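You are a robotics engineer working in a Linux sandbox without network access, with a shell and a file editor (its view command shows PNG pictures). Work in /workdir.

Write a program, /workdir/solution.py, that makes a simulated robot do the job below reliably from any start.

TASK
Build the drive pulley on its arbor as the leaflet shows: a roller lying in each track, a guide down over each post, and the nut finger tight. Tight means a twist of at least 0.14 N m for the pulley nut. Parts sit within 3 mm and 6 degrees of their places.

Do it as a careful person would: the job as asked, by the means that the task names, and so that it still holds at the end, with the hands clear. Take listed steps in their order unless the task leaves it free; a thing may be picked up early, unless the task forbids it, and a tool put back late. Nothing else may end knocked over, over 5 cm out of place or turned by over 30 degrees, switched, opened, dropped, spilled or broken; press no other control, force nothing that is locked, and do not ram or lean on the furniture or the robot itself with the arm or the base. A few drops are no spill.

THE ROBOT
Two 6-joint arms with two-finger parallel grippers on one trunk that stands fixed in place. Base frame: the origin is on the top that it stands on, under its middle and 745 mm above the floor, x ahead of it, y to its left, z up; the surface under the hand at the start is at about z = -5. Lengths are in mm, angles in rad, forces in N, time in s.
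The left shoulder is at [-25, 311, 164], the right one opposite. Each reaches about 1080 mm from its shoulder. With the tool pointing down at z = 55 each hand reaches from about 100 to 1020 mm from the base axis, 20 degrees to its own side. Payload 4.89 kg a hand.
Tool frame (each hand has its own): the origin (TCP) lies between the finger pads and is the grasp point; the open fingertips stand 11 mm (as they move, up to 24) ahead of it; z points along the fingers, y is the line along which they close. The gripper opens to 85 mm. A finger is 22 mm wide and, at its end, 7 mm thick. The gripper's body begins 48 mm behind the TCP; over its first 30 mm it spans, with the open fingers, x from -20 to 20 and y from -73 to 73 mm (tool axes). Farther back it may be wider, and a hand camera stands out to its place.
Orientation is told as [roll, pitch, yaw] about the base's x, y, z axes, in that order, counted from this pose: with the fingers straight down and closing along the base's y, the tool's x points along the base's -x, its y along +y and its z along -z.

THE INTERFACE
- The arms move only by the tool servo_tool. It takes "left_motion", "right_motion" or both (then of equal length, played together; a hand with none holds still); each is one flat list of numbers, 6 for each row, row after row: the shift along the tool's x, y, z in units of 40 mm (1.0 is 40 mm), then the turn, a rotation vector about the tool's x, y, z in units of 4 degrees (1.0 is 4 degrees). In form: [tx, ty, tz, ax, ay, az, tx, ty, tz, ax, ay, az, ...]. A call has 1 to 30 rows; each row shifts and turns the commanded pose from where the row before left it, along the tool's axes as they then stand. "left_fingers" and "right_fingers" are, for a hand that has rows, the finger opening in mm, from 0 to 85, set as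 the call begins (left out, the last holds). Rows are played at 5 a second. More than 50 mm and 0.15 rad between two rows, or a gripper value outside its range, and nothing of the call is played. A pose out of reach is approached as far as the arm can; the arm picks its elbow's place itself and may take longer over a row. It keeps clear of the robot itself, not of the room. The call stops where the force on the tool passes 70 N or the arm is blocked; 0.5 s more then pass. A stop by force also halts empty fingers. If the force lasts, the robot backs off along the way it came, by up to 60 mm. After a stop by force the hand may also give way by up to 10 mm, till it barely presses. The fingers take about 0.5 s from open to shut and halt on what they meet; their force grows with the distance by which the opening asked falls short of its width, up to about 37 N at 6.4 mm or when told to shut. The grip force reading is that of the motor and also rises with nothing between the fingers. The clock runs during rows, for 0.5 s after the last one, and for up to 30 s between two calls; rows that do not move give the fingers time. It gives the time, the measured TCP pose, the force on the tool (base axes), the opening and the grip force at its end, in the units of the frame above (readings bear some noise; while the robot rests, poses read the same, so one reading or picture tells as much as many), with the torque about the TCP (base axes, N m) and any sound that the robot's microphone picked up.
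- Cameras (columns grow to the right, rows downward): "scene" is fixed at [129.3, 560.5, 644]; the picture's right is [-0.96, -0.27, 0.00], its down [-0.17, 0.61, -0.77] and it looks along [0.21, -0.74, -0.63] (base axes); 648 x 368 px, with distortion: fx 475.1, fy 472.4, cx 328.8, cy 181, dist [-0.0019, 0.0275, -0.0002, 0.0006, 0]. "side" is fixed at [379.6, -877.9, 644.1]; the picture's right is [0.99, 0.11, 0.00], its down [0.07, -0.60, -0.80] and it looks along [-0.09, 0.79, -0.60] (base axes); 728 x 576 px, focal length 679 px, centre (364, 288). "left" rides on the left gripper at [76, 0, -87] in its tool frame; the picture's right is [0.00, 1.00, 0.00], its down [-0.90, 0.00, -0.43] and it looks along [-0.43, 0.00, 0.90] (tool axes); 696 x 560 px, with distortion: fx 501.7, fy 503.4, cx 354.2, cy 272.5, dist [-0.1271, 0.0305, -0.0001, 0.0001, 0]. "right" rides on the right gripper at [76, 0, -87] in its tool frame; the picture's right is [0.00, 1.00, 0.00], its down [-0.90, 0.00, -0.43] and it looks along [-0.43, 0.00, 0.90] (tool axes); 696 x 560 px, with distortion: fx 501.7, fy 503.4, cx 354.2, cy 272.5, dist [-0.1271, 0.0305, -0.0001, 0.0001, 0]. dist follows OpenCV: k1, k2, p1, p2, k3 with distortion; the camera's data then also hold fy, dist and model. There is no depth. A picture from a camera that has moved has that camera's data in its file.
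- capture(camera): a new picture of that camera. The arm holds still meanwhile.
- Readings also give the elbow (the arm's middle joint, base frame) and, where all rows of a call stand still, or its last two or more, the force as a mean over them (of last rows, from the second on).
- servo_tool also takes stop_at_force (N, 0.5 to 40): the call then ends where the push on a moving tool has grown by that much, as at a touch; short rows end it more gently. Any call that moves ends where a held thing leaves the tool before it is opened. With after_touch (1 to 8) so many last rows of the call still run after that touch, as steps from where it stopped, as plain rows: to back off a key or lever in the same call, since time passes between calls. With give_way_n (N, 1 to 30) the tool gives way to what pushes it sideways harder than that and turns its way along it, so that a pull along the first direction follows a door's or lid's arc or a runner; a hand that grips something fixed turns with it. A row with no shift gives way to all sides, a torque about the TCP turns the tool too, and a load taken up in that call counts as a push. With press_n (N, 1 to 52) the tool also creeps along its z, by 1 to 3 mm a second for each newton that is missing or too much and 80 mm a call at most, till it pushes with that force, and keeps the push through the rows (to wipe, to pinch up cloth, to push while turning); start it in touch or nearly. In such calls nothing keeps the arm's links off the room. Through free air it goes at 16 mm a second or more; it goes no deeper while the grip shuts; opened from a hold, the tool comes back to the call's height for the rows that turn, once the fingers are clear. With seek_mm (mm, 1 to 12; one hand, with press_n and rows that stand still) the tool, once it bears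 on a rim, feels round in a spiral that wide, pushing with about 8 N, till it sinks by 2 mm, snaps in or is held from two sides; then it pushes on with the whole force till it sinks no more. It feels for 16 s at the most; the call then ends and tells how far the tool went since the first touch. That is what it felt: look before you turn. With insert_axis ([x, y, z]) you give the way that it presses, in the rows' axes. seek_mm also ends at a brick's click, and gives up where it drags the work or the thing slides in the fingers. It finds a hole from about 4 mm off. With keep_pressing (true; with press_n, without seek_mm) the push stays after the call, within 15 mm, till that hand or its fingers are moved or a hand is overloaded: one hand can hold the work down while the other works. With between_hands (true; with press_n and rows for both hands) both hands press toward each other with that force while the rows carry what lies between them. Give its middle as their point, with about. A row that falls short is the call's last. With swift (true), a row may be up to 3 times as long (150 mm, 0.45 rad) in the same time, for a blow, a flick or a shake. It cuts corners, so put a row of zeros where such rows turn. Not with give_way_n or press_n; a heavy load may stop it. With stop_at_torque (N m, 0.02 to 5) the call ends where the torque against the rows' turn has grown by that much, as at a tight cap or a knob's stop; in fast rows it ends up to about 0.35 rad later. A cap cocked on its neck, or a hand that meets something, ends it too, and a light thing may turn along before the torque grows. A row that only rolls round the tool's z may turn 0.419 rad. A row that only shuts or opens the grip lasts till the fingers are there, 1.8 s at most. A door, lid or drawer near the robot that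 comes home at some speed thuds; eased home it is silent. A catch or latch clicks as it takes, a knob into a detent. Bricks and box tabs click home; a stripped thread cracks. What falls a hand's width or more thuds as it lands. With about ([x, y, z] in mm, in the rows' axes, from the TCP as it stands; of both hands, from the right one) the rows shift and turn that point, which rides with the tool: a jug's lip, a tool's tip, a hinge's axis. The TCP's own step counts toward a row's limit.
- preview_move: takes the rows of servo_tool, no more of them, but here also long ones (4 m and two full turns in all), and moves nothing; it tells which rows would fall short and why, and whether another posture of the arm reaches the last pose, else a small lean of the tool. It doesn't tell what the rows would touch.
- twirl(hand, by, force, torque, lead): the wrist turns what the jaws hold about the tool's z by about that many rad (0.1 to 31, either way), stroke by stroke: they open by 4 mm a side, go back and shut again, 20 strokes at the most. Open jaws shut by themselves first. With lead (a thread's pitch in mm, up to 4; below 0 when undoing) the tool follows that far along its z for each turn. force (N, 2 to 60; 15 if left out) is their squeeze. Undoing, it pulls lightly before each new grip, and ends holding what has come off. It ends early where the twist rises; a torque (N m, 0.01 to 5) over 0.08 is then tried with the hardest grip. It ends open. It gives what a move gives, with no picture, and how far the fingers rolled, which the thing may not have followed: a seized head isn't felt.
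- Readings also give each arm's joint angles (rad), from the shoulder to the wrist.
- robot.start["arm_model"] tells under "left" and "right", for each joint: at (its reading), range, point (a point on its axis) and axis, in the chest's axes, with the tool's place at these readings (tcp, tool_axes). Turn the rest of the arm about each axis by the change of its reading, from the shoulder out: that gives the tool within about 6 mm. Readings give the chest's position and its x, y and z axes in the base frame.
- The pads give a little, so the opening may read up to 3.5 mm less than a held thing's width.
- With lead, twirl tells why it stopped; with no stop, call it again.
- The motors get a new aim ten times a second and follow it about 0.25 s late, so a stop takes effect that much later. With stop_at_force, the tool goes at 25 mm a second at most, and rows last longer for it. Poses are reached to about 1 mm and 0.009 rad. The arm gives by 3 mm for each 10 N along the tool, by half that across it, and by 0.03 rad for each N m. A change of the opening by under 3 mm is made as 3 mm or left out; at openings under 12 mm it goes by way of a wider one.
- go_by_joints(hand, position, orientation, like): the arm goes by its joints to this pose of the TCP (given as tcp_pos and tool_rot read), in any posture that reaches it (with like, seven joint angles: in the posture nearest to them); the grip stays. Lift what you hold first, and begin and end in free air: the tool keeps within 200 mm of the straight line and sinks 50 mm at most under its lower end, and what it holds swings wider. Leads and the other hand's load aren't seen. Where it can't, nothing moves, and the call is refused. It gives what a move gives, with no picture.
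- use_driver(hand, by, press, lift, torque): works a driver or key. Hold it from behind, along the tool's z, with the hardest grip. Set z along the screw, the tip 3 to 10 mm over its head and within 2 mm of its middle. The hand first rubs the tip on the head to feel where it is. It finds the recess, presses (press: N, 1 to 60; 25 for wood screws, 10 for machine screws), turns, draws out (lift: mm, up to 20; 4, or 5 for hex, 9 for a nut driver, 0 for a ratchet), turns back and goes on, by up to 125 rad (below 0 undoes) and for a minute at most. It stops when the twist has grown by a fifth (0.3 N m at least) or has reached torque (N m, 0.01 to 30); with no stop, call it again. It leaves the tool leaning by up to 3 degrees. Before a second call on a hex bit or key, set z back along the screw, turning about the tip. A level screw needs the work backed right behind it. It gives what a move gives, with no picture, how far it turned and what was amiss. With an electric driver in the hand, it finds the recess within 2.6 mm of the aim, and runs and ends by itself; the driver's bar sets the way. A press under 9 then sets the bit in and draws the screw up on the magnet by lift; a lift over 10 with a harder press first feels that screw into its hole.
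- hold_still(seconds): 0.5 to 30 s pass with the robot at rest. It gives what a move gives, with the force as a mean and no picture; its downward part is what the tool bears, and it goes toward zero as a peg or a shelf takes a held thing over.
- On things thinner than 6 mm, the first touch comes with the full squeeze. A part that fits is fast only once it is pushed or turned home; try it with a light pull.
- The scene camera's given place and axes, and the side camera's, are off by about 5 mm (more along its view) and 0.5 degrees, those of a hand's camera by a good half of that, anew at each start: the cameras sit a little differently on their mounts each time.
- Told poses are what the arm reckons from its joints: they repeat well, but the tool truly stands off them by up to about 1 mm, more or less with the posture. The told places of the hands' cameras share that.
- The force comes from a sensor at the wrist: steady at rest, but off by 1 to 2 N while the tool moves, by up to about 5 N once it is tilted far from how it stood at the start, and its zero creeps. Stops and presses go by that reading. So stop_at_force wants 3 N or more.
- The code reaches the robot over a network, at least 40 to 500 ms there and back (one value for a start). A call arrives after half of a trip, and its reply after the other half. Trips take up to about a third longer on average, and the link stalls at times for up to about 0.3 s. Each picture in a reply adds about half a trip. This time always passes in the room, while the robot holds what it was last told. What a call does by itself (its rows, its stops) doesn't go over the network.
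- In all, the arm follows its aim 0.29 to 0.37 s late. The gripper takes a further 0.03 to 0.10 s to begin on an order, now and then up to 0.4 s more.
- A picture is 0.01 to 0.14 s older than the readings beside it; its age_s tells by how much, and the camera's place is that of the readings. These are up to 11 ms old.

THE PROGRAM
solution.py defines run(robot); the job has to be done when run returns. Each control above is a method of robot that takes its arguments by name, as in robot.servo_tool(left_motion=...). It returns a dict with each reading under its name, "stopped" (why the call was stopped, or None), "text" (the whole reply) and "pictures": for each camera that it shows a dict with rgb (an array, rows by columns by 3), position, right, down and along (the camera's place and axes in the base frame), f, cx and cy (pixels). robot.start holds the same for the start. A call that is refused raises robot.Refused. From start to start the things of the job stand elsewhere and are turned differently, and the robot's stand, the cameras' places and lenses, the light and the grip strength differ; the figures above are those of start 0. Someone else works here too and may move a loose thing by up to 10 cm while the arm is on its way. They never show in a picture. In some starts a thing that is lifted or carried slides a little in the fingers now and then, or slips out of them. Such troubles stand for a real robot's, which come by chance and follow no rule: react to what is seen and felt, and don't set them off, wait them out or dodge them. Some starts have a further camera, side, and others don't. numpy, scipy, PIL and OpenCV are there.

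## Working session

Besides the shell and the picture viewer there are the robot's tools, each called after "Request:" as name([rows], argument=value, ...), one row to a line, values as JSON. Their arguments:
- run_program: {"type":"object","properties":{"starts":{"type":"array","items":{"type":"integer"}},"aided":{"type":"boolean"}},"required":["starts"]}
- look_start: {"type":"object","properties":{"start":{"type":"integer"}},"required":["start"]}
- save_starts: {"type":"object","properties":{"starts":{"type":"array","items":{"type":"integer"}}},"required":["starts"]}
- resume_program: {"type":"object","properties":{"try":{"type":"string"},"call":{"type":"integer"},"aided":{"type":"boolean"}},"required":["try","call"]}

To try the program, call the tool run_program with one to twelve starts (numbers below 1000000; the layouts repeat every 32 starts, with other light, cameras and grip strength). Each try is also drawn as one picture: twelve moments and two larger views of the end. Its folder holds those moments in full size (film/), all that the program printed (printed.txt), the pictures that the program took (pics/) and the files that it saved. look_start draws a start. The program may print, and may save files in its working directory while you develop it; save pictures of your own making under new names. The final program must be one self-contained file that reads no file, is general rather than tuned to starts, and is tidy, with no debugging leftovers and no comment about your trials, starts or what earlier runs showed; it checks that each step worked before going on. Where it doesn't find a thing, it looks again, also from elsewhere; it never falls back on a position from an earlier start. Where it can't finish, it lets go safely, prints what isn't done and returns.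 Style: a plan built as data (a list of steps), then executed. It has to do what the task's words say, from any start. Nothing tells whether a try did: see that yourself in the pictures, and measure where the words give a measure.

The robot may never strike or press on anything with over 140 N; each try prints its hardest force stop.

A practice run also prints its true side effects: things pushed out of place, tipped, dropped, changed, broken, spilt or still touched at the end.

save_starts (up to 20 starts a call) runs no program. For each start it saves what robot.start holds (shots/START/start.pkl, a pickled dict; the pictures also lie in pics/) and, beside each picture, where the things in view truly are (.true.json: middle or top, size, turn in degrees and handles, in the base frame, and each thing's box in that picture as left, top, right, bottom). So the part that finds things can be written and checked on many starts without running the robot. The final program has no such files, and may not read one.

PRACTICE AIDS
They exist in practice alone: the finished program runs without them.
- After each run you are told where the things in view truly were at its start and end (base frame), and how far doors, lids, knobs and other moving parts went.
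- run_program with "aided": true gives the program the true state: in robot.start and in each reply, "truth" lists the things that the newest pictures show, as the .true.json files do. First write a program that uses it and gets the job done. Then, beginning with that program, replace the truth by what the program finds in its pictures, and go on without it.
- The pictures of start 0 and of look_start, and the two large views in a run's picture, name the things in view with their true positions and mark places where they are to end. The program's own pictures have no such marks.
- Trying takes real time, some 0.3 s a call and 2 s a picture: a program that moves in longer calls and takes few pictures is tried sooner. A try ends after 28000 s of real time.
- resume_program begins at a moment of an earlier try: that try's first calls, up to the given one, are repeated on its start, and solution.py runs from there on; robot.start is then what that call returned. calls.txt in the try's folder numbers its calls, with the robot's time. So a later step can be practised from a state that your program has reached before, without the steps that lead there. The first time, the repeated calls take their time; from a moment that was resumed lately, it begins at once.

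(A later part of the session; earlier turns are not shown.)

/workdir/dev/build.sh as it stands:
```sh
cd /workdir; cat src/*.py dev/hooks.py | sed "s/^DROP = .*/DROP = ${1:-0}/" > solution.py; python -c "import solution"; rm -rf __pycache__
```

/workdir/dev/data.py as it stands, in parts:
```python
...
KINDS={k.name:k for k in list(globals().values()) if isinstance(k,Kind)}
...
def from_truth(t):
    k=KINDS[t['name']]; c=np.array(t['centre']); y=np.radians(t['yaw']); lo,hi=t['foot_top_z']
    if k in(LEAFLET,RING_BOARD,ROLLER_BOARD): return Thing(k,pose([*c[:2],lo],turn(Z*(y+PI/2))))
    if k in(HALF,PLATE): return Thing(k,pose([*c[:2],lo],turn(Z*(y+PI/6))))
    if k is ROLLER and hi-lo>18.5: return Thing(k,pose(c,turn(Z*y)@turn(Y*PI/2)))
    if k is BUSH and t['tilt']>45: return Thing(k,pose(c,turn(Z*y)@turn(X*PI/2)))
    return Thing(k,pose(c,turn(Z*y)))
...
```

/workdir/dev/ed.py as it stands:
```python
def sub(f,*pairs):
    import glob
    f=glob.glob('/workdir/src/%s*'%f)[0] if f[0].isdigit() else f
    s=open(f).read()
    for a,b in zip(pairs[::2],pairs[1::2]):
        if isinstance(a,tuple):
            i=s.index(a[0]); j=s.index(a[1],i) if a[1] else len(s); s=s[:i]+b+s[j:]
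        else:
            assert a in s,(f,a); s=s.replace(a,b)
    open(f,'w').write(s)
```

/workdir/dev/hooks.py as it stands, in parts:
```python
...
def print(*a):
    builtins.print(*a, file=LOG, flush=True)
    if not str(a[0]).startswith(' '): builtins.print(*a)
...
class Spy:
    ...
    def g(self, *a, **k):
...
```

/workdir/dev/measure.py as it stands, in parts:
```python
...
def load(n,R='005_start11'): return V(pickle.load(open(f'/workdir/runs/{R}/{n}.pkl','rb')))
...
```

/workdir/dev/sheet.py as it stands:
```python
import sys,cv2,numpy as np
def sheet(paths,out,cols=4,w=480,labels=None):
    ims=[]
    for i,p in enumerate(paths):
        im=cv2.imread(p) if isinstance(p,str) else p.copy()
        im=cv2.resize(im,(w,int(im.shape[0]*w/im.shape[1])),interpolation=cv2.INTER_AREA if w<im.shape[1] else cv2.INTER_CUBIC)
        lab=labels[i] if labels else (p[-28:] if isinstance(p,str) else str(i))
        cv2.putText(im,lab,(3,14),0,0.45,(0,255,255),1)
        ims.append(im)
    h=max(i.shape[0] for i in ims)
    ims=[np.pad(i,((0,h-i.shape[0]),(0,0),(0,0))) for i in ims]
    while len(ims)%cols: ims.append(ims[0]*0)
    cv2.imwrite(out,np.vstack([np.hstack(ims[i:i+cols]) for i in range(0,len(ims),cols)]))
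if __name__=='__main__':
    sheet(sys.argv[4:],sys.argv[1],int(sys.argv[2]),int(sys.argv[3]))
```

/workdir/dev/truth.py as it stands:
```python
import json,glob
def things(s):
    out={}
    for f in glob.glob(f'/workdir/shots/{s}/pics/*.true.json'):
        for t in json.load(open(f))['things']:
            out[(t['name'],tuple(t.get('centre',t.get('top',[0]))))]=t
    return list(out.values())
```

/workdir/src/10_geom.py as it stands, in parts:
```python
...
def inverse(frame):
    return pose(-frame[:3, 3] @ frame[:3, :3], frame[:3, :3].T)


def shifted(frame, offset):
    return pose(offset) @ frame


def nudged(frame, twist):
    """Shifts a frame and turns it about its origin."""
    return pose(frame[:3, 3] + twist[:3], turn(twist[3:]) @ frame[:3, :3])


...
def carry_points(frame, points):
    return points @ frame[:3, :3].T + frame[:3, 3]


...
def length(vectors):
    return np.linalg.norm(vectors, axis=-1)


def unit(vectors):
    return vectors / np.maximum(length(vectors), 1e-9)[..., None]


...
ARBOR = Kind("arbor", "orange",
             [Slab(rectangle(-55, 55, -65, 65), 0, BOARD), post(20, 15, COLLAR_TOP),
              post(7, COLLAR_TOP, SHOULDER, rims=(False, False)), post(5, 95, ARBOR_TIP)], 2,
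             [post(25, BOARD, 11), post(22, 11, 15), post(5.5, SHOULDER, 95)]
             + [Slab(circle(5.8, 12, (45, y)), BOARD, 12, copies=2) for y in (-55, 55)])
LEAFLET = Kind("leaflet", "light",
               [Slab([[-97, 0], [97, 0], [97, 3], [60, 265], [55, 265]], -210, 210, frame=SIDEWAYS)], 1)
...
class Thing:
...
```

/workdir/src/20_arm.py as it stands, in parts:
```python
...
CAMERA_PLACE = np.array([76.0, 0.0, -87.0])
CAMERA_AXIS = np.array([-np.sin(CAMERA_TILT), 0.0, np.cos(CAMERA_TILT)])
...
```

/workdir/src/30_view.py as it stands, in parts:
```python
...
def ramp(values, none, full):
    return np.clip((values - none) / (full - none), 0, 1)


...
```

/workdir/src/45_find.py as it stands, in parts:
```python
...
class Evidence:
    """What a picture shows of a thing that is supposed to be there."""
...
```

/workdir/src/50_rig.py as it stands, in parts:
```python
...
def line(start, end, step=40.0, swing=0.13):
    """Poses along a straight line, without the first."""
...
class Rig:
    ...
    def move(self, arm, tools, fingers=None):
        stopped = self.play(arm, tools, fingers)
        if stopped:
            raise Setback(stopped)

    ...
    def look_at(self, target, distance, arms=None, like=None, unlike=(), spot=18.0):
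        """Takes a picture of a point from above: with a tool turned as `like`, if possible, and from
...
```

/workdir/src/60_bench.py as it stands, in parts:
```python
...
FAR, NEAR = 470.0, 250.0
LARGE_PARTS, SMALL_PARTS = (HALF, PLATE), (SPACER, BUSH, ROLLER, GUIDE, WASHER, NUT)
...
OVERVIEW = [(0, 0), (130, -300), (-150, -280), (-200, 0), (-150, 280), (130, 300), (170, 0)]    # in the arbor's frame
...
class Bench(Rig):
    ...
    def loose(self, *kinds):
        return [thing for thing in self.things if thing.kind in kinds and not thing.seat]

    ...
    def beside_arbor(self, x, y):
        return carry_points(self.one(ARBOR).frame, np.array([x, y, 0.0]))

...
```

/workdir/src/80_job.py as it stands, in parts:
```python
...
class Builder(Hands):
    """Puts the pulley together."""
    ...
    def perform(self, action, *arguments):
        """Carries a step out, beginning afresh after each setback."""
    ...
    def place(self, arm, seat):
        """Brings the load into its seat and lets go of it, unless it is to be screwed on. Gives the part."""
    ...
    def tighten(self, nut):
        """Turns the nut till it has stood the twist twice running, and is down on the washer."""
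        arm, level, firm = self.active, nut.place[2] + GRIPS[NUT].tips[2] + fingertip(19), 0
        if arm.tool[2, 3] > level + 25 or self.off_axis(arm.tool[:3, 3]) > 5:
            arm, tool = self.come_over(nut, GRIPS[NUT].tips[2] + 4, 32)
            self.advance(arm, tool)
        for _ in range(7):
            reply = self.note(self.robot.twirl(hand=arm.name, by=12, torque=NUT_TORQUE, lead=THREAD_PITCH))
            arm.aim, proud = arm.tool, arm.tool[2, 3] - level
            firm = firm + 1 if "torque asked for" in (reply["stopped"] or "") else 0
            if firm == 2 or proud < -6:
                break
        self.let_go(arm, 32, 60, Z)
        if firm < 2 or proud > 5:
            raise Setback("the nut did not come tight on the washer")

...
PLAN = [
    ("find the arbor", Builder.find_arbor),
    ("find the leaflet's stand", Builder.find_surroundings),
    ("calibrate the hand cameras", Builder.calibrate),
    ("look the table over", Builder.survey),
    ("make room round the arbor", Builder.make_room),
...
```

```bash
cd /workdir/dev; sleep 200; head -c 2500 /tmp/rbq.txt; ps aux | grep -c "rb.py"; ls -t /tmp/*0.pkl | head -4
```

```text
time 1063.6812629699707 1026.3466317653656
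 spacer ring 0/71 0/14 0/52 FP 0 0 0
    
nylon guide 0/209 0/72 2/185 FP 0 0 0
    
pulley half 0/48 0/4 0/51 FP 0 0 0
    
pulley nut 0/96 0/37 0/79 FP 11 2 0
    
ulley washer 0/92 0/15 0/61 FP 0 0 0
    
ramp plate 0/32 0/19 0/48 FP 0 0 0
    
oller weight 0/348 0/114 0/333 FP 0 0 0
    
steel bush 0/93 0/4 1/55 FP 35 4 0
    
1
/tmp/Q0.pkl
/tmp/white_023_start0.pkl
/tmp/white_036_start70.pkl
/tmp/white_034_start50.pkl
```

```bash
cd /workdir/dev; ls -t /tmp/?0.pkl /tmp/??0.pkl 2>/dev/null| head -3; P=$(ls -t /tmp/?0.pkl | sed -n 2p | cut -c6); ./py rb2.py $P | grep "nut\|bush"; cat rb2.py; cat rb.py
```

```text
/tmp/Q0.pkl
/tmp/a0.pkl
pulley nut 0/96 0/37 0/79 FP 10 2 0
steel bush 2/93 0/4 1/55 FP 33 3 0
import pickle,sys,numpy as np,collections
D=[pickle.load(open('/tmp/%s%d.pkl'%(sys.argv[1],k),'rb')) for k in (0,1)]; R=D[0][0]+D[1][0]; FP=D[0][1]+D[1][1]
print('time',D[0][2],D[1][2])
for k in sorted({r[3] for r in R}):
    o=[k[-12:]]
    for lo,hi in((0,300),(300,400),(400,560)):
        a=np.array([r[5] for r in R if r[3]==k and lo<r[4]<=hi]); o.append('%d/%d'%((a==0).sum(),len(a)))
    f=np.array([r[4] for r in FP if r[3]==k]); print(*o,'FP',len(f),(f>.5).sum(),(f>.65).sum())
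    if len(sys.argv)>2: print('    ',*['%s:%d%s(e%.2f c%.2f)'%(r[0].replace('_start','_'),r[1],r[2],r[6],r[7]) for r in R if r[3]==k and r[4]<330 and not r[5]][:8])
from data import *
import collections
# recognition benchmark: rb.py part(0/1) outfile [kindword]
def vis(t,p,far):
    x,y,z=np.array([p['right'],p['down'],p['along']])@(np.array(t['centre'])-p['position'])
    return abs(x/z)<0.55 and -0.45<y/z<0.1 and length(np.array([x,y,z]))<(560 if far else 330)
if not os.path.exists('/tmp/rb_list.pkl'):
    L=[]; cnt=collections.Counter()
    for r in sorted(os.listdir('/workdir/runs'),reverse=True):
        st=r.split('_')[1]
        if int(r[:3])<22: continue
        for f in sorted(glob.glob(f'/workdir/runs/{r}/v*.pkl'))[:130]:
            d=pickle.load(open(f,'rb'))
            if d['tag'] not in('survey','fetch','make_room') or not d['truth'] or 'things' not in d: continue
            if r in('027_start15','027_start29') and d['arm']=='left': continue
            far=d['picture']['position'][2]>380
            ks=[(st,d['arm'],far,t['name']) for t in d['truth'] if t['name'] in KINDS and KINDS[t['name']] in SMALL_PARTS+LARGE_PARTS and t['foot_top_z'][0]<20 and vis(t,d['picture'],far)]
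            if any(cnt[k]<(1 if far else 2) for k in ks): L.append(f); cnt.update(set(ks))
    pickle.dump(L,open('/tmp/rb_list.pkl','wb')); print(len(L)); sys.exit()
L=pickle.load(open('/tmp/rb_list.pkl','rb'))[int(sys.argv[1])::2]; R=[]; FP=[]; t0=time.time()
for f in L:
    r,n=f.split('/')[3],int(f[-7:-4]); b,arm,v=rig_at(r,n)
    b.things=[t for t in b.things if t.seat or t.kind not in SMALL_PARTS+(RAIL,RAILS)]
    seen=b.study(v); tr=[from_truth(t) for t in v.d['truth'] if t['name'] in KINDS and KINDS[t['name']] in SMALL_PARTS+LARGE_PARTS]
    for t in tr:
        s=v.silhouette([t])
        if t.foot>20 or not v.shows(carry_points(t.frame,t.kind.hull)).all() or (s&(v.relief([o for o in tr+b.loose(ARBOR,LEAFLET) if o is not t])>t.top+2)).sum()>0.1*s.sum(): continue
        m=[x.score for x in seen if x.kind is t.kind and length(v.project(x.place)-v.project(t.place))<8*v.scale(t.place)]
        e=evidence(fit(t,[v],ON_LEVEL,3),v,[])
        R.append((r,n,arm.name[0],t.kind.name,length(t.place-v.eye),max(m,default=0),e.all_round,e.standing_out,t.place))
    FP+=[(r,n,arm.name[0],x.kind.name,x.score,x.place) for x in seen if not any(x.kind is t.kind and length(v.project(x.place)-v.project(t.place))<12*v.scale(t.place) for t in tr)]
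pickle.dump((R,FP,time.time()-t0),open(sys.argv[2],'wb'))
```

```bash
cd /workdir/dev; cat > p.py <<'E'
from ed import sub
sub('30',('''        return {"mat": mat''','    def edge_field'),
'''        yellow = ramp(blue, -0.13, -0.22) * ramp(warm, 0.45, 0.33) * ramp(warm, -0.08, 0.02)
        orange = ramp(warm, 0.22, 0.33) * ramp(blue, -0.05, -0.18)
        return {"mat": mat, "grey": grey, "dark": grey * ramp(light, 0.5, -0.3), "light": grey * ramp(light, -0.9, -0.2),
                "white": grey * ramp(light, -0.5, 0.7), "red": ramp(warm + 0.65 * np.minimum(blue, 0), 0.27, 0.48),
                "yellow": yellow, "orange": np.minimum(orange + yellow, 1)}    # glare pales orange to yellow

''')
sub('60','arbor.score > 0.5 and','arbor.score > 0.62 and')
E
python p.py; cat mock.py
```

```text
import pickle,glob,time,sys
sys.path.insert(0,'/workdir/dev')
for f in sorted(glob.glob('/workdir/src/*.py')): exec(compile(open(f).read(),f,'exec'))
from truth import things as true_things
np.set_printoptions(suppress=True,precision=2,linewidth=170)
class Mock:
    class Refused(Exception): pass
    def __init__(s,n):
        s.start=pickle.load(open(f'/workdir/shots/{n}/start.pkl','rb')); s.start['truth']=true_things(n); s.r={k:v for k,v in s.start.items() if k!='pictures'}
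        s.T={h:Arm(h,s.start).tool for h in('left','right')}; s.rows=0
    def servo_tool(s,**kw):
        for h in s.T:
            for row in np.reshape(kw.get(h+'_motion',[]),(-1,6)):
                assert length(row[:3])*40<=50 and np.radians(length(row[3:])*4)<=0.15,row
                s.T[h]=s.T[h]@pose(row[:3]*40,turn(np.radians(row[3:]*4))); s.rows+=1
            s.r[h+'_tcp_pos']=list(s.T[h][:3,3]); s.r[h+'_tool_rot']=list(Rotation.from_matrix(s.T[h][:3,:3]@FINGERS_DOWN).as_euler('xyz'))
            if h+'_fingers' in kw: s.r[h+'_opening']=kw[h+'_fingers']
        return dict(s.r)
    def preview_move(s,**kw): return {}
    def capture(s,camera): return {'pictures':s.start['pictures']}
```

```bash
cd /workdir/dev; cat > mc.py <<'E'
# planning Monte Carlo without pictures: mc.py from to [v]
import mock
from data import *
import multiprocessing as mp, types, traceback
cv2.setNumThreads(1)
if not os.path.exists('/tmp/mc_lay.pkl'):
    LAY={}
    for d in sorted(glob.glob('/workdir/runs/0[3-9]*')):
        for f in sorted(glob.glob(d+'/v0[0-3]*.pkl')):
            x=pickle.load(open(f,'rb'))
            if x['tag']=='make_room' and x['truth']:
                tr=[t for g in sorted(glob.glob(d+'/v0[0-3]*.pkl')) if g<=f for t in pickle.load(open(g,'rb'))['truth']]
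                th=[(k,F) for k,F,_ in x['things'] if KINDS[k] not in SMALL_PARTS+LARGE_PARTS]; got=[]
                for t in tr[::-1]:
                    if t['name'] in KINDS and KINDS[t['name']] in SMALL_PARTS+LARGE_PARTS and all(length(np.subtract(t['centre'],q))>8 for q in got):
                        got.append(t['centre']); th.append((t['name'],from_truth(t).frame))
                if len(got)==15: LAY[d.split('start')[1]]=th
                break
    pickle.dump(LAY,open('/tmp/mc_lay.pkl','wb')); print(len(LAY))
LAY=pickle.load(open('/tmp/mc_lay.pkl','rb'))
mock.fit=lambda t,*a,**k:Thing(t.kind,t.frame); mock.evidence=lambda *a:Evidence(1,1,1,1)
class Rob(Mock):
    def servo_tool(s,**kw): return {**super().servo_tool(**kw),'stopped':None}
    def twirl(s,hand,**kw): return {**s.servo_tool(**{hand+'_motion':[0,0,3/40,0,0,0]}),'stopped':'torque asked for'}
class Sim(Builder):
    def snap(s,arm): s.n+=1; return types.SimpleNamespace(eye=carry_points(arm.tool,CAMERA_PLACE),axis=arm.tool[:3,:3]@CAMERA_AXIS)
    def study(s,v): return [t for t in s.loose(*SMALL_PARTS,*LARGE_PARTS) if unit(t.place-v.eye)@v.axis>.93]
    def examine(s,*a): return True
    def follow_boards(s,*a): pass
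    def measure_stack(s,*a): pass
    def measure_hold(s,arm): return s.snap(arm)
    def is_bare(s,*a): return True
    def sits(s,*a): return True
    def take(s,t,g): s.taking=7; s.costs.append(round(g.cost)); super().take(t,g); s.taking=0
    def set_fingers(s,arm,o): super().set_fingers(arm,o+s.taking)
    def set_down(s,arm):
        super().set_down(arm); t=s.things[-1]; t.frame=shifted(t.frame,(s.table-t.foot)*Z)
    def edge_out(s,arm): s.notes.append('edge'); super().edge_out(arm)
    def free_hands(s):
        e=sys.exc_info()[1]; s.tries+=1; super().free_hands()
def scene(seed):
    rng=np.random.default_rng(seed); keys=sorted(LAY)
    while True:
        a,c=rng.choice(keys,2); A,C=[dict(LAY[k])['arbor'] for k in(a,c)]
        M=nudged(C,np.r_[rng.uniform(-20,20,2),0,0,0,rng.uniform(-.08,.08)])@inverse(A)
        th=[Thing(KINDS[k],M@F,rng.uniform(.6,.9)) for k,F in LAY[a]]
        P=np.vstack([carry_points(t.frame,t.kind.hull) for t in th])[:,:2]
        if length(P).min()>62 and length(abs(P)-[60,420]).min()>110 and P[:,0].min()>0: return a,c,th
def one(seed):
    a,c,th=scene(seed); b=Sim(Rob(int(c)%32 if int(c)%32!=1 else 65)); b.n=b.taking=b.tries=0; b.notes=[]; b.costs=[]; t0=time.time()
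    T={t.kind:t for t in th}; mock.find_leaflet=lambda *a:T[LEAFLET]; one.b=b
    for arm in b.arms: b.move(arm, line(arm.tool, shifted(arm.tool, Z * max(3, 400 - arm.tool[2, 3]))))
    b.look_at(np.array([320,-60,-5.]),FAR); b.things=[T[ARBOR]]; res='ok'
    for words,*step in PLAN[1:]:
        try:
            if step[0] is Builder.survey:
                k=sum(b.look_at(b.beside_arbor(x, y), FAR) is None for x, y in OVERVIEW); b.things=list(th); b.unseen_up_to=0
                if k>1 or len(b.calibrated)<2: b.notes.append('nolook %d cal %d'%(k,len(b.calibrated)))
            else:
                b.tries=0; b.perform(*step)
                if b.tries>1: b.notes.append('%s x%d'%(words,b.tries))
        except Setback as e: res='FAIL %s: %s %s'%(words,e,[t.place.round() for t in b.loose(step[1].kind)] if len(step)>1 else ''); break
        except Exception: res='CRASH '+traceback.format_exc()[-300:]; break
    if res!='ok' or b.notes or len(sys.argv)>3: print(seed,a,c,res,b.notes[:4],'views',b.n,'max cost',max(b.costs,default=0),'%.0fs'%(time.time()-t0),flush=True)
    return res=='ok'
if __name__=='__main__':
    with mp.Pool(2) as p: R=p.map(one,range(int(sys.argv[1]),int(sys.argv[2])),1)
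    print(sum(R),'of',len(R))
E
export OMP_NUM_THREADS=1 OPENBLAS_NUM_THREADS=1; time ./py mc.py 0 6 v
```

```text
34
1 54 55 ok [] views 88 max cost 1 29s
0 69 61 ok ['nolook 1 cal 1'] views 91 max cost 11 46s
2 69 42 ok [] views 94 max cost 10 38s
3 34 71 ok [] views 91 max cost 2 33s
4 64 73 ok [] views 94 max cost 14 36s
5 62 68 ok [] views 94 max cost 17 36s
6 of 6
real	1m57.473s
user	3m34.634s
sys	0m3.429s
```

```bash
cd /workdir/dev; export OMP_NUM_THREADS=1 OPENBLAS_NUM_THREADS=1; PYTHONPATH=.:$PYTHONPATH python mc.py 6 186 > /tmp/mc.txt 2>&1
```

```text
Still running in the background as job /tmp/bash_jobs.1000/2d54c2571ac5 (pid 12732).
```

```bash
sleep 575
```

```text
(no output)
```

```bash
sleep 575
```

```text
(no output)
```

```bash
sleep 575
```

```text
(no output)
```

```bash
sleep 575
```

```text
(no output)
```

```bash
sleep 575; sed 's/array//g; s/ views.*//' /tmp/mc.txt | cut -c1-200
```

```text
13 71 70 ok ['edge']
20 71 45 ok ['edge']
38 42 54 ok ['edge']
41 74 70 ok ['edge']
68 54 54 ok ['edge']
80 71 66 ok ['edge']
98 48 73 ok ['edge']
105 45 61 ok ['nolook 1 cal 1']
120 48 70 ok ['edge']
144 37 61 ok ['nolook 1 cal 1']
151 64 54 ok ['edge', 'edge', 'edge', 'edge']
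180 of 180
```

```bash
cd /workdir/dev; pgrep -fa "mc.py|rb.py|ab.py" | head -3; cat ../src/*.py > ../bak/v8.py; sh build.sh 0; grep -n "^DROP" ../solution.py; grep -c "def edge_out" ../solution.py
```

```text
1970:DROP = 0
1
```

Request:
run_program(starts=[67,75,76,77,78,79,80,81,82,83,84,85], aided=true)

```text
start 67: the program ran to its end; ended at 1221 s after 526 calls; force stops 0; side effects: none; picture: runs/037_start67/film.png
truly, at the start (base frame, mm): black spacer ring middle [410.0, -218.0, 13.0], turned -52.0 degrees; steel bush middle [344.0, -87.0, 10.0], turned -35.0 degrees; pulley half middle [84.0, -93.0, 15.0], turned -45.0 degrees; ramp plate middle [252.0, 130.0, -1.0], turned -118.0 degrees; pulley washer middle [440.0, -257.0, 12.0], turned -52.0 degrees; roller weight middle [193.0, -358.0, 3.0], turned 122.0 degrees; roller weight middle [215.0, -13.0, 3.0], turned 24.0 degrees; roller weight middle [270.0, -177.0, 11.0], turned -146.0 degrees; roller weight middle [100.0, -233.0, 3.0], turned -107.0 degrees; roller weight middle [281.0, -1.0, 3.0], turned 25.0 degrees; roller weight middle [445.0, -113.0, 3.0], turned -134.0 degrees; nylon guide middle [165.0, -205.0, 2.0], turned -88.0 degrees; nylon guide middle [379.0, -112.0, 2.0], turned 21.0 degrees; nylon guide middle [413.0, -427.0, 2.0], turned 67.0 degrees; pulley nut middle [170.0, 65.0, -1.0], turned 60.0 degrees; ring board middle [446.0, -265.0, 2.0], turned -52.0 degrees
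truly, at the end (base frame, mm): black spacer ring middle [256.0, -149.0, 25.0], turned -92.0 degrees; steel bush middle [256.0, -149.0, 43.0], turned -41.0 degrees; pulley half middle [256.0, -149.0, 48.0], turned -5.0 degrees; ramp plate middle [255.0, -149.0, 67.0], turned -125.0 degrees; pulley washer middle [255.0, -149.0, 74.0], turned -36.0 degrees; roller weight middle [268.0, -174.0, 49.0], turned -157.0 degrees; roller weight middle [272.0, -126.0, 49.0], turned -35.0 degrees; roller weight middle [245.0, -124.0, 49.0], turned -154.0 degrees; roller weight middle [228.0, -146.0, 49.0], turned -95.0 degrees; roller weight middle [240.0, -172.0, 49.0], turned -35.0 degrees; nylon guide middle [222.0, -125.0, 64.0], turned 145.0 degrees; nylon guide middle [293.0, -131.0, 64.0], turned 25.0 degrees; nylon guide middle [252.0, -191.0, 64.0], turned -95.0 degrees; pulley nut middle [256.0, -149.0, 82.0], turned -8.0 degrees; roller board middle [326.0, -337.0, -1.0], turned -51.0 degrees; ring board middle [446.0, -265.0, 2.0], turned -52.0 degrees
! #88 v21 set_down: stopped in row 14 (right hand): the held thing left the tool; the commanded pose is now th
The pulley is built.
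wall 1424 cpu 204 views 116 calls 526

start 75: the program ran to its end; ended at 1075 s after 485 calls; force stops 0; side effects: none; picture: runs/037_start75/film.png
truly, at the start (base frame, mm): black spacer ring middle [436.0, -238.0, 13.0], turned -112.0 degrees; steel bush middle [289.0, -171.0, 4.0], turned -8.0 degrees; pulley half middle [454.0, 238.0, 15.0], turned 144.0 degrees; ramp plate middle [363.0, 72.0, -1.0], turned 104.0 degrees; pulley washer middle [417.0, -285.0, 12.0], turned -112.0 degrees; roller weight middle [150.0, -19.0, 3.0], turned 2.0 degrees; roller weight middle [50.0, -232.0, 3.0], turned -67.0 degrees; roller weight middle [314.0, -349.0, 3.0], turned -115.0 degrees; roller weight middle [220.0, -31.0, 2.0], turned -160.0 degrees; roller weight middle [306.0, -41.0, 11.0], turned 126.0 degrees; roller weight middle [164.0, -64.0, 3.0], turned 90.0 degrees; nylon guide middle [250.0, 150.0, 2.0], turned 96.0 degrees; nylon guide middle [227.0, -87.0, 2.0], turned 109.0 degrees; nylon guide middle [447.0, -55.0, 2.0], turned 110.0 degrees; pulley nut middle [443.0, -168.0, -1.0], turned 96.0 degrees; leaflet middle [633.0, -103.0, 126.0], turned -97.0 degrees
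truly, at the end (base frame, mm): black spacer ring middle [299.0, -80.0, 24.0], turned 165.0 degrees; steel bush middle [299.0, -80.0, 43.0], turned 23.0 degrees; pulley half middle [299.0, -80.0, 47.0], turned 96.0 degrees; ramp plate middle [299.0, -80.0, 67.0], turned 97.0 degrees; pulley washer middle [299.0, -80.0, 74.0], turned -31.0 degrees; roller weight middle [325.0, -91.0, 49.0], turned 66.0 degrees; roller weight middle [296.0, -52.0, 49.0], turned -174.0 degrees; roller weight middle [322.0, -63.0, 49.0], turned 126.0 degrees; nylon guide middle [274.0, -46.0, 63.0], turned 127.0 degrees; nylon guide middle [283.0, -118.0, 63.0], turned -114.0 degrees; nylon guide middle [341.0, -75.0, 63.0], turned 6.0 degrees; pulley nut middle [299.0, -80.0, 81.0], turned 111.0 degrees; roller board middle [209.0, -259.0, -1.0], turned -98.0 degrees; ring board middle [414.0, -294.0, 2.0], turned -112.0 degrees; leaflet middle [633.0, -103.0, 126.0], turned -97.0 degrees
! #185 v39 set_down: stopped in row 3 (left hand): the arm was blocked (forearm on something outside); the comm
The pulley is built.
wall 1319 cpu 181 views 97 calls 485

start 76: the program ran to its end; ended at 975 s after 443 calls; force stops 1, the hardest at 70 N; side effects: none; picture: runs/037_start76/film.png
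truly, at the start (base frame, mm): black spacer ring middle [393.0, -312.0, 15.0], turned -76.0 degrees; steel bush middle [188.0, -494.0, 12.0], turned 159.0 degrees; pulley half middle [154.0, -58.0, 17.0], turned 28.0 degrees; ramp plate middle [366.0, 25.0, 1.0], turned -97.0 degrees; pulley washer middle [405.0, -360.0, 14.0], turned -76.0 degrees; roller weight middle [410.0, -105.0, 5.0], turned -121.0 degrees; roller weight middle [124.0, -278.0, 5.0], turned 90.0 degrees; roller weight middle [462.0, -193.0, 5.0], turned 3.0 degrees; roller weight middle [73.0, -253.0, 5.0], turned 56.0 degrees; roller weight middle [472.0, -108.0, 5.0], turned -112.0 degrees; roller weight middle [280.0, -74.0, 5.0], turned 91.0 degrees; nylon guide middle [164.0, -189.0, 4.0], turned -33.0 degrees; nylon guide middle [117.0, -200.0, 4.0], turned -143.0 degrees; nylon guide middle [213.0, -203.0, 4.0], turned 121.0 degrees; pulley nut middle [480.0, 61.0, 1.0], turned 92.0 degrees; leaflet middle [649.0, -81.0, 128.0], turned -99.0 degrees
truly, at the end (base frame, mm): black spacer ring middle [324.0, -176.0, 27.0], turned 160.0 degrees; pulley half middle [325.0, -176.0, 50.0], turned -5.0 degrees; ramp plate middle [324.0, -176.0, 69.0], turned -124.0 degrees; pulley washer middle [324.0, -176.0, 76.0], turned 67.0 degrees; roller weight middle [297.0, -174.0, 51.0], turned -95.0 degrees; roller weight middle [352.0, -178.0, 51.0], turned 84.0 degrees; roller weight middle [313.0, -150.0, 51.0], turned 25.0 degrees; roller weight middle [336.0, -202.0, 51.0], turned 25.0 degrees; roller weight middle [309.0, -199.0, 51.0], turned -35.0 degrees; roller weight middle [340.0, -153.0, 51.0], turned 146.0 degrees; nylon guide middle [362.0, -158.0, 66.0], turned 25.0 degrees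; nylon guide middle [290.0, -153.0, 66.0], turned 146.0 degrees; nylon guide middle [321.0, -218.0, 66.0], turned -95.0 degrees; pulley nut middle [324.0, -176.0, 84.0], turned 39.0 degrees; roller board middle [244.0, -361.0, 1.0], turned -94.0 degrees; ring board middle [408.0, -370.0, 4.0], turned -76.0 degrees
The pulley is built.
wall 1202 cpu 146 views 88 calls 443

start 77: the program ran to its end; ended at 1163 s after 488 calls; force stops 0; side effects: none; picture: runs/037_start77/film.png
truly, at the start (base frame, mm): black spacer ring middle [442.0, -186.0, 17.0], turned -86.0 degrees; steel bush middle [485.0, -91.0, 15.0], turned 40.0 degrees; pulley half middle [207.0, 139.0, 19.0], turned -163.0 degrees; ramp plate middle [393.0, 139.0, 4.0], turned -95.0 degrees; pulley washer middle [445.0, -236.0, 17.0], turned -86.0 degrees; roller weight middle [252.0, -253.0, 8.0], turned 25.0 degrees; roller weight middle [609.0, -306.0, 8.0], turned 88.0 degrees; roller weight middle [225.0, -80.0, 8.0], turned -161.0 degrees; roller weight middle [142.0, -224.0, 8.0], turned 11.0 degrees; roller weight middle [186.0, -141.0, 8.0], turned -20.0 degrees; roller weight middle [371.0, 12.0, 16.0], turned 149.0 degrees; nylon guide middle [217.0, 17.0, 6.0], turned 126.0 degrees; nylon guide middle [264.0, -5.0, 6.0], turned 66.0 degrees; nylon guide middle [207.0, -252.0, 6.0], turned 60.0 degrees; pulley nut middle [424.0, 279.0, 4.0], turned -5.0 degrees; leaflet middle [664.0, 69.0, 130.0], turned -91.0 degrees
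truly, at the end (base frame, mm): black spacer ring middle [360.0, -31.0, 29.0], turned -87.0 degrees; steel bush middle [360.0, -31.0, 48.0], turned 50.0 degrees; pulley half middle [360.0, -30.0, 52.0], turned -172.0 degrees; ramp plate middle [359.0, -30.0, 71.0], turned -172.0 degrees; pulley washer middle [359.0, -30.0, 79.0], turned -109.0 degrees; roller weight middle [349.0, -57.0, 54.0], turned 158.0 degrees; roller weight middle [343.0, -8.0, 54.0], turned -143.0 degrees; roller weight middle [388.0, -27.0, 54.0], turned -82.0 degrees; roller weight middle [377.0, -52.0, 54.0], turned 40.0 degrees; roller weight middle [333.0, -34.0, 54.0], turned 99.0 degrees; roller weight middle [371.0, -4.0, 54.0], turned 156.0 degrees; nylon guide middle [354.0, 11.0, 68.0], turned 98.0 degrees; nylon guide middle [327.0, -56.0, 68.0], turned -142.0 degrees; nylon guide middle [398.0, -46.0, 68.0], turned -22.0 degrees; pulley nut middle [360.0, -30.0, 86.0], turned -85.0 degrees; roller board middle [323.0, -228.0, 4.0], turned -82.0 degrees
! #127 v31 take: the black spacer ring slipped out of the fingers
The pulley is built.
wall 1350 cpu 171 views 101 calls 488

start 78: the program ran to its end; ended at 1306 s after 580 calls; force stops 0; side effects: none; picture: runs/037_start78/film.png
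truly, at the start (base frame, mm): black spacer ring middle [360.0, -84.0, 15.0], turned -83.0 degrees; steel bush middle [200.0, 52.0, 7.0], turned -82.0 degrees; pulley half middle [60.0, 171.0, 17.0], turned 33.0 degrees; ramp plate middle [358.0, 199.0, 2.0], turned -10.0 degrees; pulley washer middle [366.0, -134.0, 15.0], turned -83.0 degrees; roller weight middle [274.0, 75.0, 14.0], turned 41.0 degrees; roller weight middle [471.0, -138.0, 6.0], turned 131.0 degrees; roller weight middle [501.0, -256.0, 6.0], turned 88.0 degrees; roller weight middle [167.0, 9.0, 6.0], turned 157.0 degrees; roller weight middle [402.0, -13.0, 6.0], turned 91.0 degrees; roller weight middle [277.0, -315.0, 6.0], turned -140.0 degrees; nylon guide middle [439.0, 49.0, 4.0], turned -25.0 degrees; nylon guide middle [161.0, 172.0, 4.0], turned -176.0 degrees; nylon guide middle [255.0, 116.0, 4.0], turned -167.0 degrees; pulley nut middle [304.0, 319.0, 2.0], turned 54.0 degrees; leaflet middle [606.0, 159.0, 129.0], turned -80.0 degrees
truly, at the end (base frame, mm): black spacer ring middle [289.0, 43.0, 27.0], turned -14.0 degrees; steel bush middle [289.0, 43.0, 46.0], turned 26.0 degrees; pulley half middle [289.0, 44.0, 50.0], turned -40.0 degrees; ramp plate middle [289.0, 43.0, 70.0], turned 80.0 degrees; pulley washer middle [288.0, 43.0, 77.0], turned 0.0 degrees; roller weight middle [316.0, 54.0, 52.0], turned 111.0 degrees; roller weight middle [284.0, 17.0, 52.0], turned -9.0 degrees; roller weight middle [294.0, 71.0, 52.0], turned 170.0 degrees; roller weight middle [262.0, 34.0, 52.0], turned -70.0 degrees; roller weight middle [311.0, 26.0, 52.0], turned 50.0 degrees; roller weight middle [268.0, 61.0, 52.0], turned 51.0 degrees; nylon guide middle [274.0, 82.0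, 66.0], turned 111.0 degrees; nylon guide middle [330.0, 37.0, 66.0], turned -10.0 degrees; nylon guide middle [262.0, 11.0, 66.0], turned -130.0 degrees; pulley nut middle [288.0, 43.0, 84.0], turned -26.0 degrees; roller board middle [248.0, -154.0, 2.0], turned -83.0 degrees
! #195 v42 take: the pulley half slipped out of the fingers
! #451 v94 place: stopped in row 18 (left hand): the held thing left the tool; the commanded pose is now the
The pulley is built.
wall 1509 cpu 207 views 120 calls 580

start 79: the program ran to its end; ended at 0 s after 0 calls; force stops 0; side effects: none; picture: runs/037_start79/film.png
truly, at the start (base frame, mm): black spacer ring middle [441.0, -262.0, 760.0], turned -124.0 degrees; steel bush middle [285.0, -155.0, 757.0], turned -142.0 degrees; pulley half middle [247.0, 136.0, 762.0], turned -102.0 degrees; ramp plate middle [503.0, 108.0, 746.0], turned -65.0 degrees; pulley washer middle [414.0, -303.0, 759.0], turned -124.0 degrees; roller weight middle [529.0, -116.0, 750.0], turned -28.0 degrees; roller weight middle [479.0, -94.0, 750.0], turned 127.0 degrees; roller weight middle [233.0, -75.0, 750.0], turned -83.0 degrees; roller weight middle [365.0, 25.0, 750.0], turned 69.0 degrees; roller weight middle [105.0, -152.0, 750.0], turned -58.0 degrees; roller weight middle [232.0, -292.0, 758.0], turned -168.0 degrees; nylon guide middle [401.0, 212.0, 749.0], turned 33.0 degrees; nylon guide middle [269.0, -19.0, 749.0], turned 22.0 degrees; nylon guide middle [510.0, -51.0, 749.0], turned 119.0 degrees; pulley nut middle [366.0, 119.0, 746.0], turned 149.0 degrees
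truly, at the end (base frame, mm): black spacer ring middle [441.0, -262.0, 760.0], turned -124.0 degrees; steel bush middle [285.0, -155.0, 757.0], turned -142.0 degrees; pulley half middle [247.0, 136.0, 762.0], turned -102.0 degrees; ramp plate middle [503.0, 108.0, 746.0], turned -65.0 degrees; pulley washer middle [414.0, -303.0, 759.0], turned -124.0 degrees; roller weight middle [529.0, -116.0, 750.0], turned -28.0 degrees; roller weight middle [479.0, -94.0, 750.0], turned 127.0 degrees; roller weight middle [233.0, -75.0, 750.0], turned -83.0 degrees; roller weight middle [365.0, 25.0, 750.0], turned 69.0 degrees; roller weight middle [105.0, -152.0, 750.0], turned -58.0 degrees; roller weight middle [232.0, -292.0, 758.0], turned -168.0 degrees; nylon guide middle [401.0, 212.0, 749.0], turned 33.0 degrees; nylon guide middle [269.0, -19.0, 749.0], turned 22.0 degrees; nylon guide middle [510.0, -51.0, 749.0], turned 119.0 degrees; pulley nut middle [366.0, 119.0, 746.0], turned 149.0 degrees
! #0 v0 find_arbor: the work lies on a top high above the robot's shoulders
Could not find the arbor: the work lies on a top high above the robot's shoulders.
Not done: find the arbor; find the leaflet's stand; calibrate the hand cameras; look the table over; make room round the arbor; put the spacer ring on the arbor; put the bush on the spacer ring; press the pulley half onto the bush; lay a roller in track 1; lay a roller in track 2; lay a roller in track 3; lay a roller in track 4; lay a roller in track 5; lay a roller in track 6; put the ramp plate on; push a guide down over post 1; push a guide down over post 2; push a guide down over post 3; put the washer on; screw the nut on finger tight; clear the hands away and check the pulley.
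wall 0 cpu 0 views 0 calls 0

start 80: the program ran to its end; ended at 1144 s after 542 calls; force stops 0; side effects: none; picture: runs/037_start80/film.png
truly, at the start (base frame, mm): black spacer ring middle [406.0, -265.0, 14.0], turned -95.0 degrees; steel bush middle [537.0, -353.0, 11.0], turned 50.0 degrees; pulley half middle [205.0, -11.0, 16.0], turned 170.0 degrees; ramp plate middle [468.0, 116.0, 0.0], turned 18.0 degrees; pulley washer middle [402.0, -315.0, 13.0], turned -95.0 degrees; roller weight middle [347.0, -389.0, 3.0], turned -126.0 degrees; roller weight middle [293.0, -342.0, 12.0], turned -106.0 degrees; roller weight middle [221.0, -460.0, 4.0], turned -2.0 degrees; roller weight middle [132.0, -291.0, 4.0], turned 143.0 degrees; roller weight middle [326.0, -127.0, 12.0], turned 133.0 degrees; roller weight middle [385.0, -478.0, 4.0], turned 10.0 degrees; nylon guide middle [340.0, -12.0, 3.0], turned 174.0 degrees; nylon guide middle [261.0, -146.0, 3.0], turned -138.0 degrees; nylon guide middle [186.0, -196.0, 3.0], turned 3.0 degrees; pulley nut middle [203.0, -153.0, 0.0], turned 125.0 degrees; leaflet middle [645.0, -79.0, 127.0], turned -98.0 degrees
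truly, at the end (base frame, mm): black spacer ring middle [364.0, -125.0, 26.0], turned 152.0 degrees; steel bush middle [364.0, -125.0, 44.0], turned -166.0 degrees; pulley half middle [365.0, -125.0, 49.0], turned 114.0 degrees; ramp plate middle [364.0, -125.0, 68.0], turned -6.0 degrees; pulley washer middle [364.0, -125.0, 75.0], turned 4.0 degrees; roller weight middle [354.0, -100.0, 50.0], turned -156.0 degrees; roller weight middle [393.0, -127.0, 50.0], turned -96.0 degrees; roller weight middle [348.0, -148.0, 50.0], turned -36.0 degrees; roller weight middle [376.0, -150.0, 50.0], turned -157.0 degrees; roller weight middle [381.0, -102.0, 50.0], turned 144.0 degrees; roller weight middle [338.0, -122.0, 50.0], turned 84.0 degrees; nylon guide middle [402.0, -108.0, 65.0], turned 24.0 degrees; nylon guide middle [331.0, -100.0, 65.0], turned 144.0 degrees; nylon guide middle [360.0, -166.0, 65.0], turned -96.0 degrees; pulley nut middle [364.0, -125.0, 82.0], turned 143.0 degrees; roller board middle [282.0, -308.0, 0.0], turned -95.0 degrees
The pulley is built.
wall 1345 cpu 180 views 98 calls 542

start 81: the program ran to its end; ended at 1351 s after 605 calls; force stops 0; side effects: none; picture: runs/037_start81/film.png
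truly, at the start (base frame, mm): black spacer ring middle [401.0, -126.0, 16.0], turned -79.0 degrees; steel bush middle [140.0, -131.0, 14.0], turned -46.0 degrees; pulley half middle [186.0, 148.0, 18.0], turned -84.0 degrees; ramp plate middle [365.0, 188.0, 3.0], turned -39.0 degrees; pulley washer middle [410.0, -175.0, 16.0], turned -79.0 degrees; roller weight middle [316.0, -149.0, 15.0], turned -169.0 degrees; roller weight middle [128.0, 21.0, 7.0], turned -88.0 degrees; roller weight middle [460.0, -19.0, 7.0], turned -103.0 degrees; roller weight middle [141.0, -176.0, 7.0], turned 72.0 degrees; roller weight middle [159.0, -318.0, 7.0], turned 141.0 degrees; roller weight middle [250.0, -56.0, 5.0], turned -112.0 degrees; nylon guide middle [367.0, 306.0, 5.0], turned 27.0 degrees; nylon guide middle [244.0, 18.0, 5.0], turned -49.0 degrees; nylon guide middle [486.0, -139.0, 5.0], turned -113.0 degrees; pulley nut middle [115.0, 256.0, 3.0], turned -116.0 degrees; leaflet middle [640.0, 58.0, 130.0], turned -78.0 degrees
truly, at the end (base frame, mm): black spacer ring middle [319.0, 8.0, 28.0], turned -177.0 degrees; steel bush middle [320.0, 8.0, 47.0], turned 79.0 degrees; pulley half middle [320.0, 8.0, 51.0], turned -80.0 degrees; ramp plate middle [319.0, 9.0, 71.0], turned -80.0 degrees; pulley washer middle [320.0, 9.0, 78.0], turned -98.0 degrees; roller weight middle [326.0, -20.0, 53.0], turned -170.0 degrees; roller weight middle [294.0, 18.0, 53.0], turned -110.0 degrees; roller weight middle [342.0, 26.0, 53.0], turned -49.0 degrees; roller weight middle [299.0, -10.0, 53.0], turned 130.0 degrees; roller weight middle [316.0, 35.0, 53.0], turned 10.0 degrees; nylon guide middle [347.0, -23.0, 67.0], turned -51.0 degrees; nylon guide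 middle [279.0, 1.0, 67.0], turned -170.0 degrees; nylon guide middle [334.0, 47.0, 67.0], turned 70.0 degrees; pulley nut middle [320.0, 8.0, 85.0], turned -166.0 degrees; roller board middle [289.0, -190.0, 3.0], turned -80.0 degrees; ring board middle [412.0, -184.0, 6.0], turned -79.0 degrees
! #158 v35 take: the steel bush slipped out of the fingers
! #191 v43 place: stopped in row 14 (right hand): the held thing left the tool; the commanded pose is now th
! #254 v57 take: the steel bush slipped out of the fingers
The pulley is built.
wall 1578 cpu 253 views 127 calls 605

start 82: the program ran to its end; ended at 1104 s after 519 calls; force stops 0; side effects: none; picture: runs/037_start82/film.png
truly, at the start (base frame, mm): black spacer ring middle [415.0, -251.0, 15.0], turned -92.0 degrees; steel bush middle [262.0, -75.0, 13.0], turned -14.0 degrees; pulley half middle [138.0, 4.0, 17.0], turned 179.0 degrees; ramp plate middle [425.0, 182.0, 2.0], turned -59.0 degrees; pulley washer middle [413.0, -301.0, 15.0], turned -92.0 degrees; roller weight middle [255.0, -139.0, 5.0], turned -177.0 degrees; roller weight middle [331.0, -71.0, 14.0], turned 179.0 degrees; roller weight middle [422.0, -90.0, 13.0], turned -159.0 degrees; roller weight middle [199.0, -215.0, 5.0], turned -146.0 degrees; roller weight middle [491.0, -206.0, 5.0], turned -125.0 degrees; roller weight middle [264.0, -468.0, 5.0], turned -40.0 degrees; nylon guide middle [199.0, -168.0, 4.0], turned 108.0 degrees; nylon guide middle [251.0, 89.0, 4.0], turned 140.0 degrees; nylon guide middle [427.0, -169.0, 4.0], turned -151.0 degrees; pulley nut middle [297.0, -12.0, 2.0], turned -44.0 degrees; ring board middle [413.0, -311.0, 5.0], turned -92.0 degrees
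truly, at the end (base frame, mm): black spacer ring middle [370.0, -95.0, 27.0], turned 73.0 degrees; steel bush middle [371.0, -95.0, 46.0], turned -17.0 degrees; pulley half middle [371.0, -94.0, 50.0], turned -121.0 degrees; ramp plate middle [370.0, -95.0, 69.0], turned -121.0 degrees; pulley washer middle [370.0, -95.0, 77.0], turned -60.0 degrees; roller weight middle [357.0, -118.0, 52.0], turned -29.0 degrees; roller weight middle [400.0, -95.0, 52.0], turned 91.0 degrees; roller weight middle [343.0, -94.0, 52.0], turned 89.0 degrees; roller weight middle [357.0, -69.0, 52.0], turned -150.0 degrees; roller weight middle [385.0, -118.0, 51.0], turned -151.0 degrees; roller weight middle [385.0, -71.0, 51.0], turned 148.0 degrees; nylon guide middle [335.0, -73.0, 66.0], turned 149.0 degrees; nylon guide middle [370.0, -136.0, 66.0], turned -91.0 degrees; nylon guide middle [407.0, -75.0, 66.0], turned 29.0 degrees; pulley nut middle [370.0, -95.0, 84.0], turned -18.0 degrees; roller board middle [299.0, -283.0, 1.0], turned -92.0 degrees
! #195 v43 take: the pulley half slipped out of the fingers
The pulley is built.
wall 1363 cpu 198 views 106 calls 519

start 83: the program ran to its end; ended at 1149 s after 453 calls; force stops 0; side effects: none; picture: runs/037_start83/film.png
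truly, at the start (base frame, mm): black spacer ring middle [453.0, -216.0, 16.0], turned -106.0 degrees; steel bush middle [309.0, -220.0, 22.0], turned 5.0 degrees; pulley half middle [249.0, 182.0, 18.0], turned -83.0 degrees; ramp plate middle [457.0, -27.0, 3.0], turned -35.0 degrees; pulley washer middle [439.0, -264.0, 16.0], turned -106.0 degrees; roller weight middle [450.0, -454.0, 6.0], turned -48.0 degrees; roller weight middle [74.0, -231.0, 6.0], turned -171.0 degrees; roller weight middle [385.0, -462.0, 6.0], turned 150.0 degrees; roller weight middle [198.0, -358.0, 14.0], turned -103.0 degrees; roller weight middle [158.0, -66.0, 6.0], turned 5.0 degrees; roller weight middle [232.0, -86.0, 6.0], turned 69.0 degrees; nylon guide middle [140.0, 45.0, 5.0], turned -142.0 degrees; nylon guide middle [362.0, 24.0, 5.0], turned -41.0 degrees; nylon guide middle [233.0, -414.0, 5.0], turned 125.0 degrees; pulley nut middle [111.0, -8.0, 2.0], turned -77.0 degrees; leaflet middle [634.0, -182.0, 129.0], turned -101.0 degrees
truly, at the end (base frame, mm): black spacer ring middle [340.0, -105.0, 28.0], turned 154.0 degrees; steel bush middle [339.0, -105.0, 47.0], turned 14.0 degrees; pulley half middle [340.0, -105.0, 51.0], turned -114.0 degrees; ramp plate middle [339.0, -105.0, 70.0], turned 7.0 degrees; pulley washer middle [339.0, -105.0, 78.0], turned 3.0 degrees; roller weight middle [329.0, -131.0, 52.0], turned 156.0 degrees; roller weight middle [323.0, -83.0, 52.0], turned -144.0 degrees; roller weight middle [313.0, -108.0, 52.0], turned -84.0 degrees; roller weight middle [351.0, -80.0, 52.0], turned 156.0 degrees; roller weight middle [356.0, -128.0, 52.0], turned 36.0 degrees; roller weight middle [368.0, -102.0, 52.0], turned 97.0 degrees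; nylon guide middle [345.0, -146.0, 67.0], turned -83.0 degrees; nylon guide middle [301.0, -88.0, 67.0], turned 157.0 degrees; nylon guide middle [373.0, -80.0, 67.0], turned 37.0 degrees; pulley nut middle [339.0, -105.0, 85.0], turned -87.0 degrees; roller board middle [246.0, -283.0, 2.0], turned -99.0 degrees
! #340 v70 take: the fingers missed the nylon guide
The pulley is built.
wall 1289 cpu 152 views 91 calls 453

start 84: the program ran to its end; ended at 1209 s after 536 calls; force stops 0; side effects: none; picture: runs/037_start84/film.png
truly, at the start (base frame, mm): black spacer ring middle [334.0, -358.0, 14.0], turned -101.0 degrees; steel bush middle [264.0, -391.0, 11.0], turned -54.0 degrees; pulley half middle [238.0, 21.0, 16.0], turned -178.0 degrees; ramp plate middle [461.0, -47.0, 1.0], turned -106.0 degrees; pulley washer middle [325.0, -407.0, 14.0], turned -101.0 degrees; roller weight middle [215.0, -173.0, 4.0], turned 157.0 degrees; roller weight middle [398.0, -284.0, 4.0], turned 150.0 degrees; roller weight middle [126.0, -328.0, 4.0], turned 63.0 degrees; roller weight middle [232.0, -277.0, 4.0], turned -62.0 degrees; roller weight middle [205.0, -233.0, 4.0], turned -162.0 degrees; roller weight middle [321.0, -556.0, 4.0], turned -12.0 degrees; nylon guide middle [357.0, -22.0, 3.0], turned -36.0 degrees; nylon guide middle [82.0, -125.0, 3.0], turned -75.0 degrees; nylon guide middle [164.0, -61.0, 3.0], turned -13.0 degrees; pulley nut middle [152.0, -217.0, 0.0], turned 19.0 degrees; leaflet middle [549.0, -366.0, 127.0], turned -97.0 degrees
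truly, at the end (base frame, mm): black spacer ring middle [305.0, -216.0, 26.0], turned -49.0 degrees; pulley half middle [305.0, -216.0, 49.0], turned -146.0 degrees; ramp plate middle [305.0, -215.0, 68.0], turned 95.0 degrees; pulley washer middle [305.0, -215.0, 76.0], turned -51.0 degrees; roller weight middle [307.0, -244.0, 50.0], turned -176.0 degrees; roller weight middle [303.0, -188.0, 50.0], turned -176.0 degrees; roller weight middle [328.0, -200.0, 50.0], turned -56.0 degrees; roller weight middle [279.0, -204.0, 50.0], turned 64.0 degrees; roller weight middle [282.0, -231.0, 50.0], turned 125.0 degrees; nylon guide middle [346.0, -212.0, 65.0], turned 4.0 degrees; nylon guide middle [287.0, -253.0, 65.0], turned -115.0 degrees; nylon guide middle [281.0, -181.0, 65.0], turned 125.0 degrees; pulley nut middle [305.0, -215.0, 83.0], turned 18.0 degrees; ring board middle [323.0, -417.0, 3.0], turned -101.0 degrees; roller board middle [198.0, -413.0, 0.0], turned -99.0 degrees; leaflet middle [549.0, -366.0, 127.0], turned -97.0 degrees
! #388 v79 take: the fingers missed the nylon guide
The pulley is built.
wall 1425 cpu 192 views 104 calls 536

start 85: the program ran to its end; ended at 964 s after 395 calls; force stops 0; side effects: none; picture: runs/037_start85/film.png
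truly, at the start (base frame, mm): black spacer ring middle [485.0, -209.0, 15.0], turned -44.0 degrees; steel bush middle [364.0, -65.0, 13.0], turned 99.0 degrees; pulley half middle [159.0, -37.0, 17.0], turned -142.0 degrees; ramp plate middle [278.0, 37.0, 2.0], turned 21.0 degrees; pulley washer middle [521.0, -244.0, 15.0], turned -44.0 degrees; roller weight middle [439.0, -444.0, 5.0], turned 126.0 degrees; roller weight middle [239.0, -35.0, 5.0], turned -129.0 degrees; roller weight middle [260.0, -203.0, 5.0], turned 68.0 degrees; roller weight middle [445.0, -56.0, 5.0], turned -135.0 degrees; roller weight middle [220.0, -128.0, 5.0], turned 65.0 degrees; roller weight middle [435.0, -224.0, 5.0], turned 38.0 degrees; nylon guide middle [224.0, 150.0, 4.0], turned 90.0 degrees; nylon guide middle [212.0, -354.0, 4.0], turned -38.0 degrees; nylon guide middle [507.0, -53.0, 4.0], turned 132.0 degrees; pulley nut middle [428.0, 50.0, 1.0], turned 68.0 degrees; leaflet middle [558.0, 102.0, 128.0], turned -53.0 degrees
truly, at the end (base frame, mm): black spacer ring middle [328.0, -126.0, 27.0], turned -94.0 degrees; steel bush middle [328.0, -127.0, 46.0], turned 92.0 degrees; pulley half middle [329.0, -126.0, 50.0], turned -170.0 degrees; ramp plate middle [329.0, -127.0, 69.0], turned 70.0 degrees; pulley washer middle [328.0, -127.0, 76.0], turned -35.0 degrees; roller weight middle [347.0, -147.0, 51.0], turned -140.0 degrees; roller weight middle [338.0, -100.0, 51.0], turned -21.0 degrees; roller weight middle [312.0, -105.0, 51.0], turned 40.0 degrees; roller weight middle [319.0, -152.0, 51.0], turned -20.0 degrees; roller weight middle [301.0, -131.0, 51.0], turned 100.0 degrees; roller weight middle [357.0, -122.0, 51.0], turned 100.0 degrees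; nylon guide middle [322.0, -86.0, 66.0], turned 100.0 degrees; nylon guide middle [297.0, -154.0, 66.0], turned -140.0 degrees; nylon guide middle [368.0, -141.0, 66.0], turned -20.0 degrees; pulley nut middle [328.0, -127.0, 84.0], turned 38.0 degrees; roller board middle [399.0, -315.0, 1.0], turned -51.0 degrees
The pulley is built.
wall 1175 cpu 145 views 82 calls 395
```

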